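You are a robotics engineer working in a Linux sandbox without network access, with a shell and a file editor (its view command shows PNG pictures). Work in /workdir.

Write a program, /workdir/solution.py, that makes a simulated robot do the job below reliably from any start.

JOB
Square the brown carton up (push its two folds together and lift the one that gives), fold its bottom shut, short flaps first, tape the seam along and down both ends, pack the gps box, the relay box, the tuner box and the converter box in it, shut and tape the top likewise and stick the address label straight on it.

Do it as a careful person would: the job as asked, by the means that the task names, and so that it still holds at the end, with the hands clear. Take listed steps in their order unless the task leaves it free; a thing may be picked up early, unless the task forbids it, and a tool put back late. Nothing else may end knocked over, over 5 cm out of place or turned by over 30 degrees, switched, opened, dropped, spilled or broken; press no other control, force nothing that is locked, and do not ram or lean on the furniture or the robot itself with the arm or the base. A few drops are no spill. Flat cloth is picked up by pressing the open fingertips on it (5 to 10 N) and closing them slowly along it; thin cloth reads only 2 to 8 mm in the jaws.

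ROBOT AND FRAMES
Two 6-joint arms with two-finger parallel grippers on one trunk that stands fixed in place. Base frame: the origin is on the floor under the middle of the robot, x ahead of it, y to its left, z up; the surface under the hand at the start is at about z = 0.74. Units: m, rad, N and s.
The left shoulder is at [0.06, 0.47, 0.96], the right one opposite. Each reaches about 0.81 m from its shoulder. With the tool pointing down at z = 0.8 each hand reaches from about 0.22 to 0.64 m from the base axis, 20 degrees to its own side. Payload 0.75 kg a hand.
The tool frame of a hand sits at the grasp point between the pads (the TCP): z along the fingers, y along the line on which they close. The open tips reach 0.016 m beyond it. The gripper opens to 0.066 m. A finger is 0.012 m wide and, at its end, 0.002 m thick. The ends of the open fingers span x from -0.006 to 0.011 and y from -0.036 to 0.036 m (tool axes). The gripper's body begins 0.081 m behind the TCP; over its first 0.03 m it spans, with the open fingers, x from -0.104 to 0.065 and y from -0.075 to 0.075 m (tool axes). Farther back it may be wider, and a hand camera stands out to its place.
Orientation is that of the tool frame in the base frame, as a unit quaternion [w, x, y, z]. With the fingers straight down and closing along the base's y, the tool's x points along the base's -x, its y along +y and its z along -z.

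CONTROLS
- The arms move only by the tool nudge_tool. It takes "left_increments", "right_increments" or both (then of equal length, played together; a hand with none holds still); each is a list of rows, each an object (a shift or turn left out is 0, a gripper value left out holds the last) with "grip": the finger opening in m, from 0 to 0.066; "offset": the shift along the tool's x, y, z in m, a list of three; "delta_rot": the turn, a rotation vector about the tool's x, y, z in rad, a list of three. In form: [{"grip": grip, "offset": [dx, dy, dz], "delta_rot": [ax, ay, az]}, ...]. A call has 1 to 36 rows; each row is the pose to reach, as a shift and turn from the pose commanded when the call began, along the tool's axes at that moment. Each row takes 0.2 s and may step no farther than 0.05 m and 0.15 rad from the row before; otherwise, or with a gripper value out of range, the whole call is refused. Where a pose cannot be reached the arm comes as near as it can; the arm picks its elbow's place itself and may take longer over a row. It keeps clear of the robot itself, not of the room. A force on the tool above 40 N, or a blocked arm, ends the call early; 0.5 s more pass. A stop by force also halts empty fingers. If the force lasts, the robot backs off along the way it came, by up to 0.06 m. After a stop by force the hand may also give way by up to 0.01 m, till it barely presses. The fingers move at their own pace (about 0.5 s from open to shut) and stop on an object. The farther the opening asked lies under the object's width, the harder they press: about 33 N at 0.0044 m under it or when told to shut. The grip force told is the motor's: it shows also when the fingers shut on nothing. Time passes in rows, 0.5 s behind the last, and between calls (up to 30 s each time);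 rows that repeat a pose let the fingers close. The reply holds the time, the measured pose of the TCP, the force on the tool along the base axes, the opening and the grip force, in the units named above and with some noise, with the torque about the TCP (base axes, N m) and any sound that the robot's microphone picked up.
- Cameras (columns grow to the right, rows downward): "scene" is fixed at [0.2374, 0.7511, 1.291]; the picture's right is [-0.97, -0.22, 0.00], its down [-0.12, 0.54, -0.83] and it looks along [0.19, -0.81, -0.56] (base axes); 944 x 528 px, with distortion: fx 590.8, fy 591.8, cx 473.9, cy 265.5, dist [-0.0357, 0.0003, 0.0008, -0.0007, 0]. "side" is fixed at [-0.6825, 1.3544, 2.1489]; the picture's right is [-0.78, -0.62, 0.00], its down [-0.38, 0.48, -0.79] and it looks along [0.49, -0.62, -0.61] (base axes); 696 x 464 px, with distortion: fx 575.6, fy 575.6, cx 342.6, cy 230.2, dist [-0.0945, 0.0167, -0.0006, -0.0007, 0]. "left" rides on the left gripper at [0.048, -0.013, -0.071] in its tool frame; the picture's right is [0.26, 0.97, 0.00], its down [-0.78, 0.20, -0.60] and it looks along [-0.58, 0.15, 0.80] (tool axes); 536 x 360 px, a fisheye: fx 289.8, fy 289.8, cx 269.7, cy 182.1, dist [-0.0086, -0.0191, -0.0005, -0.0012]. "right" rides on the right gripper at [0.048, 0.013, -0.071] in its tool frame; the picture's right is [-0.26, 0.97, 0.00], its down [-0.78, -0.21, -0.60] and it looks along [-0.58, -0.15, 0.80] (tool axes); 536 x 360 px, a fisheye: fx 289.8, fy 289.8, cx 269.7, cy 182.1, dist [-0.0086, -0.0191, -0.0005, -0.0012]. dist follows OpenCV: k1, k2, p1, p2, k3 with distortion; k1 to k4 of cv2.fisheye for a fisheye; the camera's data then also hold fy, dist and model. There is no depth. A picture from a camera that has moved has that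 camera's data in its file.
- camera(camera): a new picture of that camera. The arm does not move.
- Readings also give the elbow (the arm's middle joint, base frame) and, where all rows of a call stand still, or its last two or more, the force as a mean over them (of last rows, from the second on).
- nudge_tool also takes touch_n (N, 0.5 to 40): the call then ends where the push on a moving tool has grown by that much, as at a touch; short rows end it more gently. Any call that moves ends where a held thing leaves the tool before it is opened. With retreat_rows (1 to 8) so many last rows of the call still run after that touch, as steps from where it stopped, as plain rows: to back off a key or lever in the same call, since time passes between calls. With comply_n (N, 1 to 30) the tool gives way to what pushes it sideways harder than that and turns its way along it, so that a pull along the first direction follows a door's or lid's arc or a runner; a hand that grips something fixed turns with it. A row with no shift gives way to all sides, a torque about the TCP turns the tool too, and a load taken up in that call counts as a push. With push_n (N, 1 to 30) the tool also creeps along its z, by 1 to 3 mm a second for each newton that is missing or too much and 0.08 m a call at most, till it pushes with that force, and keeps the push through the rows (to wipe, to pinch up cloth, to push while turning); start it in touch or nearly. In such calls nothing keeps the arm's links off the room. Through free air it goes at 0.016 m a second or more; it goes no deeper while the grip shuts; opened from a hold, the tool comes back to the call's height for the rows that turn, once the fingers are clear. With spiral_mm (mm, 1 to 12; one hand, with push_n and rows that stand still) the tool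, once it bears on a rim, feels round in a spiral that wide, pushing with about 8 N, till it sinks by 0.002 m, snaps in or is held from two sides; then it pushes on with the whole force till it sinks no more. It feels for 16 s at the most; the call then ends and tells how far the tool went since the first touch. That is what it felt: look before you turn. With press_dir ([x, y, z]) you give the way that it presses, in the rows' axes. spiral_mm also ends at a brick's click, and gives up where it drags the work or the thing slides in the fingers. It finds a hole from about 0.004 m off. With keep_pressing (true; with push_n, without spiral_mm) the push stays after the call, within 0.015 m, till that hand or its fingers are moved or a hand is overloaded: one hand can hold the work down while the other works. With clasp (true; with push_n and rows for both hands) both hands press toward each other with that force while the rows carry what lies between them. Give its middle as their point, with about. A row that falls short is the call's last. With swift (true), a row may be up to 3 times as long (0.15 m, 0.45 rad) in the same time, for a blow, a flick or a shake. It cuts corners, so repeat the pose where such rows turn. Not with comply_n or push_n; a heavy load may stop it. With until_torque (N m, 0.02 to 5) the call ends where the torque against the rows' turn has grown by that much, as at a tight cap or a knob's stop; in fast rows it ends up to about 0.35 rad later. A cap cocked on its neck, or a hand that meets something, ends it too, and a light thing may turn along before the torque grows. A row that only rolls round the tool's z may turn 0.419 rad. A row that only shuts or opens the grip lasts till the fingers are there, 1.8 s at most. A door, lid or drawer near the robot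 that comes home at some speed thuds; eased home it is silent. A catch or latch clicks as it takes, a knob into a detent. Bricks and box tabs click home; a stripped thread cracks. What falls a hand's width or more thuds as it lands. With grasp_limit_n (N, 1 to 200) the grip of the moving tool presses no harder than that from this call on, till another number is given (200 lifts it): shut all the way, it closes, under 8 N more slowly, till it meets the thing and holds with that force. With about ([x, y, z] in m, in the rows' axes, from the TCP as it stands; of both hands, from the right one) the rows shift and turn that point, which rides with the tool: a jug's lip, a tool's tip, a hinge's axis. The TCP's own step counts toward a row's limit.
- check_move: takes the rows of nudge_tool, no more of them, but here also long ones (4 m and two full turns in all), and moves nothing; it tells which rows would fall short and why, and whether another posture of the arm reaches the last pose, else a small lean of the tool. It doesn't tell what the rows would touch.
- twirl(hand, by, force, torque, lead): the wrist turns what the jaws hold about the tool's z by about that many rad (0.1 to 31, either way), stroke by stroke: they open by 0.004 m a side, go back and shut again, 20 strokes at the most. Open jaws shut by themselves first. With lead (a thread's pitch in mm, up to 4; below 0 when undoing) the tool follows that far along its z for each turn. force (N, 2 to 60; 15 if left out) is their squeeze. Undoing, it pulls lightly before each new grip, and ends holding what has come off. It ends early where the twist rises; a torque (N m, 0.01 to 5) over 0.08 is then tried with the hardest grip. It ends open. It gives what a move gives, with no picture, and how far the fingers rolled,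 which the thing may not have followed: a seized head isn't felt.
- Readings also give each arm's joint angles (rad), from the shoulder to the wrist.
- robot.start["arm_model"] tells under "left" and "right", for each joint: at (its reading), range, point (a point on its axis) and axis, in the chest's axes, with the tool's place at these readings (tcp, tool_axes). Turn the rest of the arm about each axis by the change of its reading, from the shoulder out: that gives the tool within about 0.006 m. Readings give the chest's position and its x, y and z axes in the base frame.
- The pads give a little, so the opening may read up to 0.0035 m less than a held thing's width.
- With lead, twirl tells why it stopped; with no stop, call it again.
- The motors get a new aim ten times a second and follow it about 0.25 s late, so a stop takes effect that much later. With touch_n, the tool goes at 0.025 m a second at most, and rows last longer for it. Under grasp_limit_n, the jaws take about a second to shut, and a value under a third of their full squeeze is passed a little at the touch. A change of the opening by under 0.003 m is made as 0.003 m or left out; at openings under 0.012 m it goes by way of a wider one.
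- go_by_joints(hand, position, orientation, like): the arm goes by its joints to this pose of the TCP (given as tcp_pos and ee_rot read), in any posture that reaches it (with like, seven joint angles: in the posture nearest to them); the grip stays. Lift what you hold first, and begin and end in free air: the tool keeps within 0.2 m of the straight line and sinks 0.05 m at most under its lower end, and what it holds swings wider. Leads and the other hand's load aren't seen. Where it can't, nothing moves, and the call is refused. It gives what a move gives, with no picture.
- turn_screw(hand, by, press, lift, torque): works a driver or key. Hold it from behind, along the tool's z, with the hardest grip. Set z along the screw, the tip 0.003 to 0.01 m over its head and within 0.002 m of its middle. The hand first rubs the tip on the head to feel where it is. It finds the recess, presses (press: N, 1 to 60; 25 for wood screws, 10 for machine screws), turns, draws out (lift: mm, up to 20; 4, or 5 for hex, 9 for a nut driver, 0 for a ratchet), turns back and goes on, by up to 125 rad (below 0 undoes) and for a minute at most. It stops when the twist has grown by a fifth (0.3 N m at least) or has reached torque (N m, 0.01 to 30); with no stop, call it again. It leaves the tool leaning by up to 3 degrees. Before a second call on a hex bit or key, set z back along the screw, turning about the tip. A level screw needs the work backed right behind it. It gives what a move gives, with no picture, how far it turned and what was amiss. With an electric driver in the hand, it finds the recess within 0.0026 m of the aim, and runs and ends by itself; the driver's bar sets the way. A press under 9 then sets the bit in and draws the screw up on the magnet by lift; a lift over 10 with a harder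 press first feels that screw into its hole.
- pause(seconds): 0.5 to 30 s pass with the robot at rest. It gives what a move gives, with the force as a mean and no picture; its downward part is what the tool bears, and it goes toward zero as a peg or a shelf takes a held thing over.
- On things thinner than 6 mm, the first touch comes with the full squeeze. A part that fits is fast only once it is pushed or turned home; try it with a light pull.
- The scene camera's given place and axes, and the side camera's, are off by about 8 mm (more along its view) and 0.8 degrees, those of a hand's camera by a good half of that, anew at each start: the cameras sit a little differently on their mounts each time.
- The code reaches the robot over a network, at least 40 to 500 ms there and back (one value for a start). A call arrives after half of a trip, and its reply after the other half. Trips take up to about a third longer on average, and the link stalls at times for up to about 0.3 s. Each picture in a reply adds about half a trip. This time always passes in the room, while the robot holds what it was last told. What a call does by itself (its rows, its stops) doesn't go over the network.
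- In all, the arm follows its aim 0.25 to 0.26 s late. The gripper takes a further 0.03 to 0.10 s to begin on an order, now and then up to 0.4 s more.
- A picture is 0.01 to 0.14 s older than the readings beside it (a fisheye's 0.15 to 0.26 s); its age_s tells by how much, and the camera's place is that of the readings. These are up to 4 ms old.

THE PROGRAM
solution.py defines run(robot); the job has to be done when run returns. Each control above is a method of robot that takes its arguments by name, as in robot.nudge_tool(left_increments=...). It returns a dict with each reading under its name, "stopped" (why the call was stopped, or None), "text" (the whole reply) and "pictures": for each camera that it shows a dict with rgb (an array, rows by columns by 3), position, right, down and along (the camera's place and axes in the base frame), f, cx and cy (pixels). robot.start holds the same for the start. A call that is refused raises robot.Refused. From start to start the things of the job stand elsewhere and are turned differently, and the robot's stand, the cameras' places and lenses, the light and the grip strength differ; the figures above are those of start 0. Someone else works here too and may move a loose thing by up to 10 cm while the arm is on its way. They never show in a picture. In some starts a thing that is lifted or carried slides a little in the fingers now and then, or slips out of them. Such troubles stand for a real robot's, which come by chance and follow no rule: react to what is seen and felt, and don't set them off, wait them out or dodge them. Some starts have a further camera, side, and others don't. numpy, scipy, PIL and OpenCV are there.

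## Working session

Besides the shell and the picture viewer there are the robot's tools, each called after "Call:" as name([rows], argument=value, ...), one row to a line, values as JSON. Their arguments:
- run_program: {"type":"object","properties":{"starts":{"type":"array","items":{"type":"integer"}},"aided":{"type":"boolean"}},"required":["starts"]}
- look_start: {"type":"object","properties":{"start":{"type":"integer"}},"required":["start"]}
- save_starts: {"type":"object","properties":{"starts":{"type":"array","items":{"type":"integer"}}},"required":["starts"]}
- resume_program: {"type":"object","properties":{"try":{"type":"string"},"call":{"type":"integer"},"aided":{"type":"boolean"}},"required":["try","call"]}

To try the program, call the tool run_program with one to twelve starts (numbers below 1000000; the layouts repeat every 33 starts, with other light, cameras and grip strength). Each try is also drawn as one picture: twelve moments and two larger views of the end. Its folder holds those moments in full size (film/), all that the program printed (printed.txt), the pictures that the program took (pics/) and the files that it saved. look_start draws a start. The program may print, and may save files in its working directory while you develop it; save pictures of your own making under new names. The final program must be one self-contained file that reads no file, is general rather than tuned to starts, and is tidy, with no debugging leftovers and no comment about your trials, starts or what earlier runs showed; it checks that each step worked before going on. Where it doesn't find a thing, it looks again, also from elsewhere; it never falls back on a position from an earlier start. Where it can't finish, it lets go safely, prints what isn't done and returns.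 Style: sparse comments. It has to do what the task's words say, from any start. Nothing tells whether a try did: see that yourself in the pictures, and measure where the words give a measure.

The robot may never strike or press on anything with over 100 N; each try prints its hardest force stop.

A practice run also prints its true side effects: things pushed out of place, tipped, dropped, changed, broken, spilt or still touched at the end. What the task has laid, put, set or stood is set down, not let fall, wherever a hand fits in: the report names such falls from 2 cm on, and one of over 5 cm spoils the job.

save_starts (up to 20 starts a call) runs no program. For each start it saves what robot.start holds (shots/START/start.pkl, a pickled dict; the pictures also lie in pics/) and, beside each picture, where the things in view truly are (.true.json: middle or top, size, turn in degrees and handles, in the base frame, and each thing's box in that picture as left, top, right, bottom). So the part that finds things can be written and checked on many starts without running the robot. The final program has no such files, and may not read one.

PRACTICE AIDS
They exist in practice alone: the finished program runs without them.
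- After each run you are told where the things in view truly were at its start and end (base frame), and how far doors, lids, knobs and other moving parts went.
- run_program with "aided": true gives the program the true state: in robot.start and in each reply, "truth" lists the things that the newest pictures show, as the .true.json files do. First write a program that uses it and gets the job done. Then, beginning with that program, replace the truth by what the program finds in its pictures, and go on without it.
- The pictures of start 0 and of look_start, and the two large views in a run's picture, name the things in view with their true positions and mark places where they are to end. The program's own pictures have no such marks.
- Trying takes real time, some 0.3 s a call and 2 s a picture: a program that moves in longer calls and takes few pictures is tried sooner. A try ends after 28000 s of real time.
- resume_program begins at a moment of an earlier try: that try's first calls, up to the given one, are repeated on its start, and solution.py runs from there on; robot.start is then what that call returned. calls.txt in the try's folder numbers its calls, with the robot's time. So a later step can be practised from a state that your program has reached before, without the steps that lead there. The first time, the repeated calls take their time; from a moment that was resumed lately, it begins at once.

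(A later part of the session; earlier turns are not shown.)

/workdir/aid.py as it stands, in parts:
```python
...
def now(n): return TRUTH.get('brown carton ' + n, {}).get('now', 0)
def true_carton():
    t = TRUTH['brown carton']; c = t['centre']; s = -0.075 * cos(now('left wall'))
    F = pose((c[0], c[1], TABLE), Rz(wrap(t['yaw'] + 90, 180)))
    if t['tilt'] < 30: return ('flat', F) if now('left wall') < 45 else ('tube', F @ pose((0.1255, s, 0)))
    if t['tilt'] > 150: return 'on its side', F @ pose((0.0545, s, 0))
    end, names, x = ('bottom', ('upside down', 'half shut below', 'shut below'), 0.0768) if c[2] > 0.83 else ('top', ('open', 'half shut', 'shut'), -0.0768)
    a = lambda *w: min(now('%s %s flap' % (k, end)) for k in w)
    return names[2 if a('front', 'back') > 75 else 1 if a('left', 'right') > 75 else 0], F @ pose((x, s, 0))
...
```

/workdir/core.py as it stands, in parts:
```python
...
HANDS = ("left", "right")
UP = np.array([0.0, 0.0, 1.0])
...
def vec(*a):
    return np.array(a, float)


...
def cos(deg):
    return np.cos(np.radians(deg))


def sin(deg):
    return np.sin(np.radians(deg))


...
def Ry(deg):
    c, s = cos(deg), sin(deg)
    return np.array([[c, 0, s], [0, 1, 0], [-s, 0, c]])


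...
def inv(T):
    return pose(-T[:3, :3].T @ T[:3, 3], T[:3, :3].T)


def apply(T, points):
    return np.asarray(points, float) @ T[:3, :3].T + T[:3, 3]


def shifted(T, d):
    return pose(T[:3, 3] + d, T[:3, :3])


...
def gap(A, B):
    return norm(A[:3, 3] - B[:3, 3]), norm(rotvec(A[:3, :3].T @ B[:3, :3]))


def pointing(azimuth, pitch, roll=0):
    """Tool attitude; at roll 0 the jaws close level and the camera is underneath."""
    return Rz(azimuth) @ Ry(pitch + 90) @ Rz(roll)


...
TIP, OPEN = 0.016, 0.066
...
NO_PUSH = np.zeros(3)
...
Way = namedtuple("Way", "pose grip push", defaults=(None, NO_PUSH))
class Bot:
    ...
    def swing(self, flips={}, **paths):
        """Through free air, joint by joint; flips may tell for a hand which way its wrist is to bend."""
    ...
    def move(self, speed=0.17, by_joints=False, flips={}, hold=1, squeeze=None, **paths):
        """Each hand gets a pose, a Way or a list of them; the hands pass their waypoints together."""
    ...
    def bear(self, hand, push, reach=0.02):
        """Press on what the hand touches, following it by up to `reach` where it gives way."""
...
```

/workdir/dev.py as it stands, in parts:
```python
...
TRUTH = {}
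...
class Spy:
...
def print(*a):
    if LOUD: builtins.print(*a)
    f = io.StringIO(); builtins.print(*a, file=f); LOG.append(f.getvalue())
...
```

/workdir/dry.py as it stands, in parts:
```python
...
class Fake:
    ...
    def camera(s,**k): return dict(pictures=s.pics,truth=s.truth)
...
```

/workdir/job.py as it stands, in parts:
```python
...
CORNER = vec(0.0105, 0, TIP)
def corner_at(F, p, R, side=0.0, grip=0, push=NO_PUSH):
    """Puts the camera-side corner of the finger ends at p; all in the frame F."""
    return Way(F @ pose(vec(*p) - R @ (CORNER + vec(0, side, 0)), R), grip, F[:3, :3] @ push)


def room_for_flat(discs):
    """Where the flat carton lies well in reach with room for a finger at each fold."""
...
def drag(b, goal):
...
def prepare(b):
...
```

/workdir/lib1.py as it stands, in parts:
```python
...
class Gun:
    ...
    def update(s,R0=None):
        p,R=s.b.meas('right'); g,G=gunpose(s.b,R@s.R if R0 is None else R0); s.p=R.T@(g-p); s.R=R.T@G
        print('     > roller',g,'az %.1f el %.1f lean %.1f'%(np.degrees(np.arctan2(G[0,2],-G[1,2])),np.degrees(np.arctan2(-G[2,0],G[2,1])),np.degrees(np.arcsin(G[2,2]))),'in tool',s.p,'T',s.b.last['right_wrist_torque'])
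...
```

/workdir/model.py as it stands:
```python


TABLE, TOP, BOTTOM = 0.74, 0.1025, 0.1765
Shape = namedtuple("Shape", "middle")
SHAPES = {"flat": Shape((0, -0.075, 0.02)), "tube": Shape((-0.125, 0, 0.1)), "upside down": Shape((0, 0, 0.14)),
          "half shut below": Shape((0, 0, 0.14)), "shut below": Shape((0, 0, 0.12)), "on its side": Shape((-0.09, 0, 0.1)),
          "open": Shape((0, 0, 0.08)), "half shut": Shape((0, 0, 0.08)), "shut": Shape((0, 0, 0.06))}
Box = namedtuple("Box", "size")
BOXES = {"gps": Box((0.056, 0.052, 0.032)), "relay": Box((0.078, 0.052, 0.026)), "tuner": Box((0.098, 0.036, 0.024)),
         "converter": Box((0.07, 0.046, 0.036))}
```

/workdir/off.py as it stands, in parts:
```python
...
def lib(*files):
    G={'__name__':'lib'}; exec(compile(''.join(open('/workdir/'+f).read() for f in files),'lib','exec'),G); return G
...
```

Call:
run_program(starts=[9,6,10], aided=true)

```text
start 9: the program ran to its end; ended at 355 s after 225 calls; force stops 0; side effects: none; picture: runs/123_start9/film.png
truly, at the start (base frame, m): brown carton middle [0.496, 0.02, 0.742], turned -86.0 degrees; gps box middle [0.508, 0.242, 0.76], turned 17.0 degrees; brown carton inside top [0.452, 0.017, 0.818], turned -86.0 degrees; relay box middle [0.592, 0.275, 0.757], turned 17.0 degrees; tuner box middle [0.47, 0.359, 0.756], turned 17.0 degrees; converter box middle [0.558, 0.392, 0.762], turned 17.0 degrees; address label middle [0.41, -0.482, 0.815], turned -100.0 degrees; brown carton back bottom flap middle [0.418, -0.135, 0.751], turned to 0.0 degrees (shut 90.0, open 0.0); brown carton front bottom flap middle [0.407, 0.014, 0.742], turned to 0.0 degrees (shut 90.0, open 0.0); brown carton left bottom flap middle [0.409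, 0.049, 0.748], turned to 0.0 degrees (shut 90.0, open 0.0); brown carton back wall middle [0.506, -0.129, 0.751], turned to 178.0 degrees (shut 90.0, open 0.0); brown carton left wall middle [0.494, 0.055, 0.748], turned to 2.0 degrees (shut 90.0, open 0.0); brown carton back top flap middle [0.595, -0.123, 0.751], turned to 0.0 degrees (shut 90.0, open 0.0); black order tray middle [0.532, 0.32, 0.747], turned 17.0 degrees; red tape gun middle [0.559, -0.29, 0.769], turned -7.0 degrees; brown carton left top flap middle [0.578, 0.061, 0.748], turned to 0.0 degrees (shut 90.0, open 0.0)
truly, at the end (base frame, m): brown carton middle [0.445, 0.053, 0.742], turned -87.0 degrees; gps box middle [0.505, 0.267, 0.76], turned 13.0 degrees; brown carton inside top [0.401, 0.05, 0.818], turned -87.0 degrees; relay box middle [0.59, 0.294, 0.757], turned 11.0 degrees; tuner box middle [0.476, 0.386, 0.756], turned 12.0 degrees; converter box middle [0.565, 0.413, 0.762], turned 12.0 degrees; address label middle [0.41, -0.482, 0.815], turned -100.0 degrees; brown carton left wall middle [0.443, 0.088, 0.748], turned to 2.0 degrees (shut 90.0, open 0.0); brown carton left top flap middle [0.528, 0.093, 0.748], turned to 0.1 degrees (shut 90.0, open 0.0); red tape gun middle [0.559, -0.29, 0.769], turned -7.0 degrees; brown carton left bottom flap middle [0.358, 0.083, 0.748], turned to 0.1 degrees (shut 90.0, open 0.0); brown carton right top flap middle [0.541, -0.127, 0.745], turned to 0.4 degrees (shut 90.0, open 0.0); brown carton front top flap middle [0.534, 0.058, 0.742], turned to 0.1 degrees (shut 90.0, open 0.0); brown carton back wall middle [0.454, -0.097, 0.751], turned to 178.0 degrees (shut 90.0, open 0.0); brown carton right bottom flap middle [0.372, -0.137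, 0.745], turned to 0.3 degrees (shut 90.0, open 0.0); brown carton front bottom flap middle [0.357, 0.048, 0.742], turned to 0.0 degrees (shut 90.0, open 0.0)
truly, parts that move: brown carton back bottom flap turns from 90 (shut) to 0 (open) degrees: 0 at the start, 0 to 0.1 on the way, 0.1 at the end; brown carton front bottom flap turns from 90 (shut) to 0 (open) degrees: 0 at the start, 0 to 0.1 on the way, 0 at the end; brown carton left bottom flap turns from 90 (shut) to 0 (open) degrees: 0 at the start, 0 to 0.1 on the way, 0.1 at the end; brown carton back wall turns from 90 (shut) to 0 (open) degrees: 178 at the start, 178 to 178 on the way, 178 at the end; brown carton left wall turns from 90 (shut) to 0 (open) degrees: 2 at the start, 2 to 2 on the way, 2 at the end; brown carton back top flap turns from 90 (shut) to 0 (open) degrees: 0 at the start, 0 to 0.1 on the way, 0 at the end; brown carton left top flap turns from 90 (shut) to 0 (open) degrees: 0 at the start, 0 to 0.1 on the way, 0.1 at the end; brown carton front top flap turns from 90 (shut) to 0 (open) degrees: 0 at the start, 0 to 0.1 on the way, 0.1 at the end
rel 0.0 pitch 83: touch -0.7 z -2.3 lift 0.7 push 1.7 lw 2 t4
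rel 0.0 pitch 87: touch -3.4 z -2.5 lift 27.2
rel 2.0 pitch 83: touch -4.1 z 1.4 lift 1.4 push 0.7 lw 2 t4
rel 2.0 pitch 87: touch 1.2 z 1.4 lift 25.7
rel 3.5 pitch 83: touch -1.7 z 6.0 lift 28.1
rel 0.0 pitch 79: touch -2.1 z -0.9 lift 0.3 push 0.5 lw 2 t4
rel 3.5 pitch 87: touch -2.9 z 4.4 lift 31.4
rel 2.0 pitch 79: touch -3.6 z 2.3 lift -0.2 push 0.7 lw 2 t5

start 6: the program ran to its end; ended at 267 s after 204 calls; force stops 0; side effects: none; picture: runs/123_start6/film.png
truly, at the start (base frame, m): brown carton middle [0.452, 0.061, 0.742], turned -92.0 degrees; gps box middle [0.571, 0.326, 0.76], turned 72.0 degrees; brown carton inside top [0.407, 0.063, 0.818], turned -92.0 degrees; relay box middle [0.592, 0.414, 0.757], turned 72.0 degrees; tuner box middle [0.454, 0.362, 0.756], turned 72.0 degrees; converter box middle [0.476, 0.452, 0.762], turned 72.0 degrees; address label middle [0.421, -0.525, 0.815], turned -96.0 degrees; black order tray middle [0.521, 0.39, 0.747], turned 72.0 degrees; brown carton back bottom flap middle [0.357, -0.085, 0.751], turned to 0.0 degrees (shut 90.0, open 0.0); brown carton right bottom flap middle [0.359, -0.12, 0.744], turned to -0.0 degrees (shut 90.0, open 0.0); brown carton front bottom flap middle [0.363, 0.065, 0.742], turned to 0.0 degrees (shut 90.0, open 0.0); brown carton left bottom flap middle [0.368, 0.099, 0.748], turned to 0.0 degrees (shut 90.0, open 0.0); brown carton back wall middle [0.446, -0.089, 0.751], turned to 178.0 degrees (shut 90.0, open 0.0); brown carton left wall middle [0.453, 0.096, 0.748], turned to 2.0 degrees (shut 90.0, open 0.0); brown carton left top flap middle [0.538, 0.093, 0.748], turned to 0.0 degrees (shut 90.0, open 0.0); brown carton back top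 flap middle [0.534, -0.092, 0.751], turned to 0.0 degrees (shut 90.0, open 0.0)
truly, at the end (base frame, m): brown carton middle [0.454, 0.072, 0.742], turned -92.0 degrees; gps box middle [0.571, 0.326, 0.76], turned 72.0 degrees; brown carton inside top [0.409, 0.074, 0.818], turned -92.0 degrees; relay box middle [0.592, 0.414, 0.757], turned 72.0 degrees; tuner box middle [0.454, 0.362, 0.756], turned 72.0 degrees; converter box middle [0.476, 0.452, 0.762], turned 72.0 degrees; address label middle [0.421, -0.525, 0.815], turned -96.0 degrees; brown carton left wall middle [0.455, 0.107, 0.748], turned to 2.0 degrees (shut 90.0, open 0.0); brown carton left bottom flap middle [0.37, 0.11, 0.748], turned to 0.1 degrees (shut 90.0, open 0.0); brown carton left top flap middle [0.54, 0.105, 0.748], turned to 0.0 degrees (shut 90.0, open 0.0); brown carton right bottom flap middle [0.362, -0.11, 0.744], turned to 0.1 degrees (shut 90.0, open 0.0); brown carton front bottom flap middle [0.365, 0.075, 0.742], turned to 0.1 degrees (shut 90.0, open 0.0); brown carton back wall middle [0.448, -0.077, 0.751], turned to 178.0 degrees (shut 90.0, open 0.0); brown carton front top flap middle [0.542, 0.069, 0.742], turned to 0.1 degrees (shut 90.0, open 0.0); brown carton back bottom flap middle [0.36, -0.074, 0.751], turned to 0.2 degrees (shut 90.0, open 0.0); brown carton back top flap middle [0.537, -0.081, 0.751], turned to 0.1 degrees (shut 90.0, open 0.0)
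truly, parts that move: brown carton back bottom flap turns from 90 (shut) to 0 (open) degrees: 0 at the start, 0 to 0.2 on the way, 0.2 at the end; brown carton right bottom flap turns from 90 (shut) to 0 (open) degrees: -0 at the start, -0 to 0.1 on the way, 0.1 at the end; brown carton front bottom flap turns from 90 (shut) to 0 (open) degrees: 0 at the start, 0 to 0.1 on the way, 0.1 at the end; brown carton left bottom flap turns from 90 (shut) to 0 (open) degrees: 0 at the start, 0 to 0.1 on the way, 0.1 at the end; brown carton back wall turns from 90 (shut) to 0 (open) degrees: 178 at the start, 166.2 to 178 on the way, 178 at the end; brown carton left wall turns from 90 (shut) to 0 (open) degrees: 2 at the start, 2 to 13.8 on the way, 2 at the end; brown carton left top flap turns from 90 (shut) to 0 (open) degrees: 0 at the start, 0 to 0 on the way, 0 at the end; brown carton back top flap turns from 90 (shut) to 0 (open) degrees: 0 at the start, 0 to 0.1 on the way, 0.1 at the end
rel 0.0 pitch 83: touch -1.3 z 0.2 lift 2.1 push 1.8 lw 14 t0
rel 0.0 pitch 87: touch -1.7 z -0.5 lift 24.5
rel 2.0 pitch 83: touch -1.8 z 1.4 lift 0.5 push 0.6 lw 2 t5
rel 2.0 pitch 87: touch -1.9 z 2.5 lift 25.5
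rel 3.5 pitch 83: touch -1.0 z 6.4 lift 1.8 push 1.6 lw 14 t0
rel 0.0 pitch 79: touch -1.3 z 0.3 lift 2.1 push 0.2 lw 2 t5
rel 3.5 pitch 87: touch -0.8 z 4.7 lift 26.9
rel 2.0 pitch 79: touch -0.4 z 3.6 lift 0.0 push 2.6 lw 12 t0

start 10: the program ran to its end; ended at 310 s after 194 calls; force stops 0; side effects: none; picture: runs/123_start10/film.png
truly, at the start (base frame, m): brown carton middle [0.401, 0.036, 0.742], turned -80.0 degrees; gps box middle [0.456, 0.405, 0.76], turned -167.0 degrees; brown carton inside top [0.357, 0.028, 0.818], turned -80.0 degrees; relay box middle [0.37, 0.376, 0.757], turned -167.0 degrees; tuner box middle [0.486, 0.285, 0.756], turned -167.0 degrees; converter box middle [0.397, 0.258, 0.762], turned -167.0 degrees; address label middle [0.373, -0.498, 0.815], turned -95.0 degrees; black order tray middle [0.427, 0.328, 0.747], turned -167.0 degrees; brown carton left top flap middle [0.478, 0.086, 0.748], turned to 0.0 degrees (shut 90.0, open 0.0); brown carton back bottom flap middle [0.341, -0.127, 0.751], turned to 0.0 degrees (shut 90.0, open 0.0); brown carton front bottom flap middle [0.314, 0.02, 0.742], turned to 0.0 degrees (shut 90.0, open 0.0); brown carton left bottom flap middle [0.311, 0.055, 0.748], turned to 0.0 degrees (shut 90.0, open 0.0); brown carton left wall middle [0.395, 0.071, 0.748], turned to 2.0 degrees (shut 90.0, open 0.0); brown carton back wall middle [0.428, -0.111, 0.751], turned to 178.0 degrees (shut 90.0, open 0.0); brown carton front top flap middle [0.488, 0.052, 0.742], turned to 0.0 degrees (shut 90.0, open 0.0); blue cloth middle [0.78, 0.425, 0.762], its own corners [[0.7, 0.465, 0.749], [0.725, 0.435, 0.741], [0.827, 0.326, 0.741], [0.773, 0.508, 0.746]], 21%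 lying open
truly, at the end (base frame, m): brown carton middle [0.449, 0.058, 0.742], turned -93.0 degrees; gps box middle [0.456, 0.406, 0.76], turned -167.0 degrees; brown carton inside top [0.404, 0.06, 0.818], turned -93.0 degrees; relay box middle [0.37, 0.378, 0.757], turned -167.0 degrees; tuner box middle [0.486, 0.286, 0.756], turned -167.0 degrees; converter box middle [0.397, 0.259, 0.762], turned -167.0 degrees; address label middle [0.373, -0.498, 0.815], turned -95.0 degrees; brown carton left wall middle [0.45, 0.093, 0.748], turned to 2.0 degrees (shut 90.0, open 0.0); red tape gun middle [0.482, -0.298, 0.769], turned -3.0 degrees; brown carton left bottom flap middle [0.366, 0.097, 0.748], turned to 0.2 degrees (shut 90.0, open 0.0); brown carton left top flap middle [0.535, 0.088, 0.748], turned to 0.1 degrees (shut 90.0, open 0.0); brown carton right wall middle [0.439, -0.127, 0.744], turned to 2.0 degrees (shut 90.0, open 0.0); brown carton right top flap middle [0.524, -0.131, 0.744], turned to 0.1 degrees (shut 90.0, open 0.0); brown carton front bottom flap middle [0.36, 0.063, 0.742], turned to 0.0 degrees (shut 90.0, open 0.0); brown carton front top flap middle [0.537, 0.053, 0.742], turned to 0.0 degrees (shut 90.0, open 0.0); brown carton right bottom flap middle [0.354, -0.122, 0.745], turned to 0.2 degrees (shut 90.0, open 0.0)
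truly, parts that move: brown carton left top flap turns from 90 (shut) to 0 (open) degrees: 0 at the start, 0 to 0.1 on the way, 0.1 at the end; brown carton back bottom flap turns from 90 (shut) to 0 (open) degrees: 0 at the start, 0 to 0.1 on the way, 0.1 at the end; brown carton front bottom flap turns from 90 (shut) to 0 (open) degrees: 0 at the start, 0 to 0.1 on the way, 0 at the end; brown carton left bottom flap turns from 90 (shut) to 0 (open) degrees: 0 at the start, 0 to 0.2 on the way, 0.2 at the end; brown carton left wall turns from 90 (shut) to 0 (open) degrees: 2 at the start, 2 to 14.1 on the way, 2 at the end; brown carton back wall turns from 90 (shut) to 0 (open) degrees: 178 at the start, 165.9 to 178 on the way, 178 at the end; brown carton front top flap turns from 90 (shut) to 0 (open) degrees: 0 at the start, 0 to 0.1 on the way, 0 at the end; brown carton back top flap turns from 90 (shut) to 0 (open) degrees: 0 at the start, 0 to 0.1 on the way, 0.1 at the end
rel 0.0 pitch 83: touch -0.5 z -0.8 lift 2.9 push 0.7 lw 14 t0
rel 0.0 pitch 87: touch -1.9 z -0.1 lift 22.4
rel 2.0 pitch 83: touch -0.9 z 4.3 lift -0.1 push 3.5 lw 14 t0
rel 2.0 pitch 87: touch -2.3 z 2.8 lift 0.2 push 0.0 lw 2 t5
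rel 3.5 pitch 83: touch -0.9 z 4.6 lift 0.7 push -0.3 lw 2 t5
rel 0.0 pitch 79: touch -0.6 z -0.0 lift 3.9 push -0.4 lw 2 t5
rel 3.5 pitch 87: touch 0.5 z 6.4 lift 27.8
rel 2.0 pitch 79: touch 0.1 z 2.4 lift 0.4 push 0.1 lw 2 t5
```

```bash
cd /workdir && cat > e13.py <<'X'
def trial(b, C, lean):
    left, right = b.left, b.right
    def stop(F, y, z, pitch=78.5, push=NO_PUSH): return corner_at(F, (0, y, z), pointing(-90, pitch, 180), push=push)
    def lead(F, y, z, push=NO_PUSH): return corner_at(F, (0.005, y, z), Ry(-lean) @ pointing(90, 78, 170), 0.012, 0.02, push)
    def corner(arm, side=0.0): return apply(inv(C) @ arm.at, CORNER + vec(0, side, 0))
    b.move(left=stop(C, 0.116, 0.025), right=lead(C, -0.27, 0.03))
    b.move(speed=0.04, left=stop(C, 0.116, 0.0, push=-UP * 7), right=lead(C, -0.27, 0.004, -UP * 7))
    for h in HANDS: b.bear(h, -UP * 7, 0.01)
    low, z = corner(left)[2], corner(right, 0.012)[2]; touch = z
    b.move(speed=0.03, left=stop(C, 0.116, low, push=vec(0, -2, -6)), right=[lead(C, -0.252, z, vec(0, 3, -5)), lead(C, -0.252, z, vec(0, 9, -5))])
    _, y, z = corner(right, 0.012)
    def arc(a, force, slant=1.0):
        return lead(C, y + 0.15 * (1 - cos(a)), z + 0.15 * sin(a) - 0.005 + 0.003 * min(a / 45, 1), vec(0, cos(a * slant), -sin(a * slant)) * force)
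    def span(): return norm(corner(right, 0.012) - corner(left))
    first = span()
    b.move(speed=0.025, right=[lead(C, y, z, vec(0, 7, 0)), arc(12, 8, 0)], left=stop(C, 0.116, low, push=vec(0, -2, -6)))
    flat = span(); out = 'lean %.1f: low %.1f %.1f touch %.1f z %.1f y %.0f span %.0f lift %.1f' % (lean, low * 1000, (corner(left)[2] - low) * 1000, touch * 1000, (z - touch) * 1000, y * 1000, first * 1000, (first - flat) * 1000)
    if first - flat < 0.012:
        b.move(speed=0.04, hold=2, right=arc(12, 20, slant=0.5), left=stop(C, 0.116, low, push=vec(0, -8.4, -5)))
        b.robot.camera(camera='scene')
        out += ' push %.1f lw %.0f t%d' % ((flat - span()) * 1000, now('left wall'), TRUTH['brown carton']['tilt'])
        if flat - span() < 0.02: b.move(speed=0.04, right=[arc(12, 6, 0), arc(2, 5, 0)], left=stop(C, 0.116, low, push=-UP * 7))
    builtins.print(out)
    b.move(speed=0.05, right=[Way(right.at), shifted(right.at, UP * 0.01 - C[:3, 1] * 0.01)], left=stop(C, 0.12, 0.02))
    b.move(right=lead(C, -0.266, 0.04))
    b.robot.camera(camera='scene')
@safe
def run(robot):
    b = Bot(Spy(robot)); prepare(b); goal = room_for_flat(b.discs); drag(b, goal)
    for lean in (8.5, 6.5, 10.5, 4, 13, 1, 16, 8.5):
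        b.carton = true_carton()[1]
        if gap(b.carton, goal)[0] > 0.025: b.move(left=shifted(b.left.goal, UP * 0.08), right=shifted(b.right.goal, UP * 0.08)); drag(b, goal)
        C = b.carton
        b.swing(flips=dict.fromkeys(HANDS, 1), left=corner_at(C, (0, 0.116, 0.04), pointing(-90, 78.5, 180)), right=corner_at(C, (0, -0.266, 0.04), pointing(90, 78, 180)))
        trial(b, C, lean)
X
./mk see.py cal.py model.py aid.py job.py e13.py; python3 dry.py 9 | cut -c1-200
cat > q.py <<'X'
from off import *
G=lib('core.py','dev.py','see.py','cal.py','model.py','job.py'); globals().update(G); print=builtins.print
for lean in (4,8.5,13):
  T=corner_at(np.eye(4),(0,0,0),Ry(-lean)@pointing(90,78,170),0.012).pose
  print(lean,[(apply(T,(x,y,TIP))*1000).round(1).tolist() for y in (.012,-.012) for x in (.0105,-.0055)], apply(T,(-.104,0,-.081)), apply(T,(0,0,-.2)))
X
python3 q.py
```

```text
9 t289 l M13.4@145 q5 2.32@50 r M12.8@115 q5 2.26@15 ymin -0.51@19 gun 
4 [[0.0, 0.0, 0.0], [3.0, -15.4, -3.1], [-23.5, -4.1, -2.5], [-20.5, -19.5, -5.6]] [ 0.0031 -0.1325  0.0714] [-0.0245 -0.0571  0.2075]
8.5 [[0.0, 0.0, 0.0], [3.2, -15.4, -2.8], [-23.2, -4.1, -4.4], [-20.0, -19.5, -7.2]] [-0.0025 -0.1325  0.0714] [-0.0407 -0.0571  0.2049]
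13 [[0.0, 0.0, 0.0], [3.4, -15.4, -2.6], [-22.8, -4.1, -6.2], [-19.4, -19.5, -8.7]] [-0.0081 -0.1325  0.071 ] [-0.0567 -0.0571  0.2011]
```

```bash
cd /workdir && ls && wc -l core.py see.py cal.py model.py job.py aid.py dev.py e13.py
```

```text
aid.py
an1.py
an2.py
an3.py
an4.py
an5.py
ba0.py
ba1.py
ba2.py
ba3.py
cal.py
cam.py
core.py
dev.py
dry.py
e1.py
e10.py
e11.py
e12.py
e13.py
e2.py
e3.py
e4.py
e5.py
e6.py
e7.py
e8.py
e9.py
fv.py
go
insp.py
job.py
kin.py
lay.py
layouts.pkl
lg
lib0.py
lib1.py
lp.py
main.py
mk
mklay.py
model.py
mont.py
off.py
pics
pl.py
pv.py
q.py
runs
see.py
shots
solution.py
st1.py
st2.py
st3.py
st4.py
st5.py
start0
v
  347 core.py
   50 see.py
   80 cal.py
   10 model.py
  568 job.py
   37 aid.py
  125 dev.py
   35 e13.py
 1252 total
```

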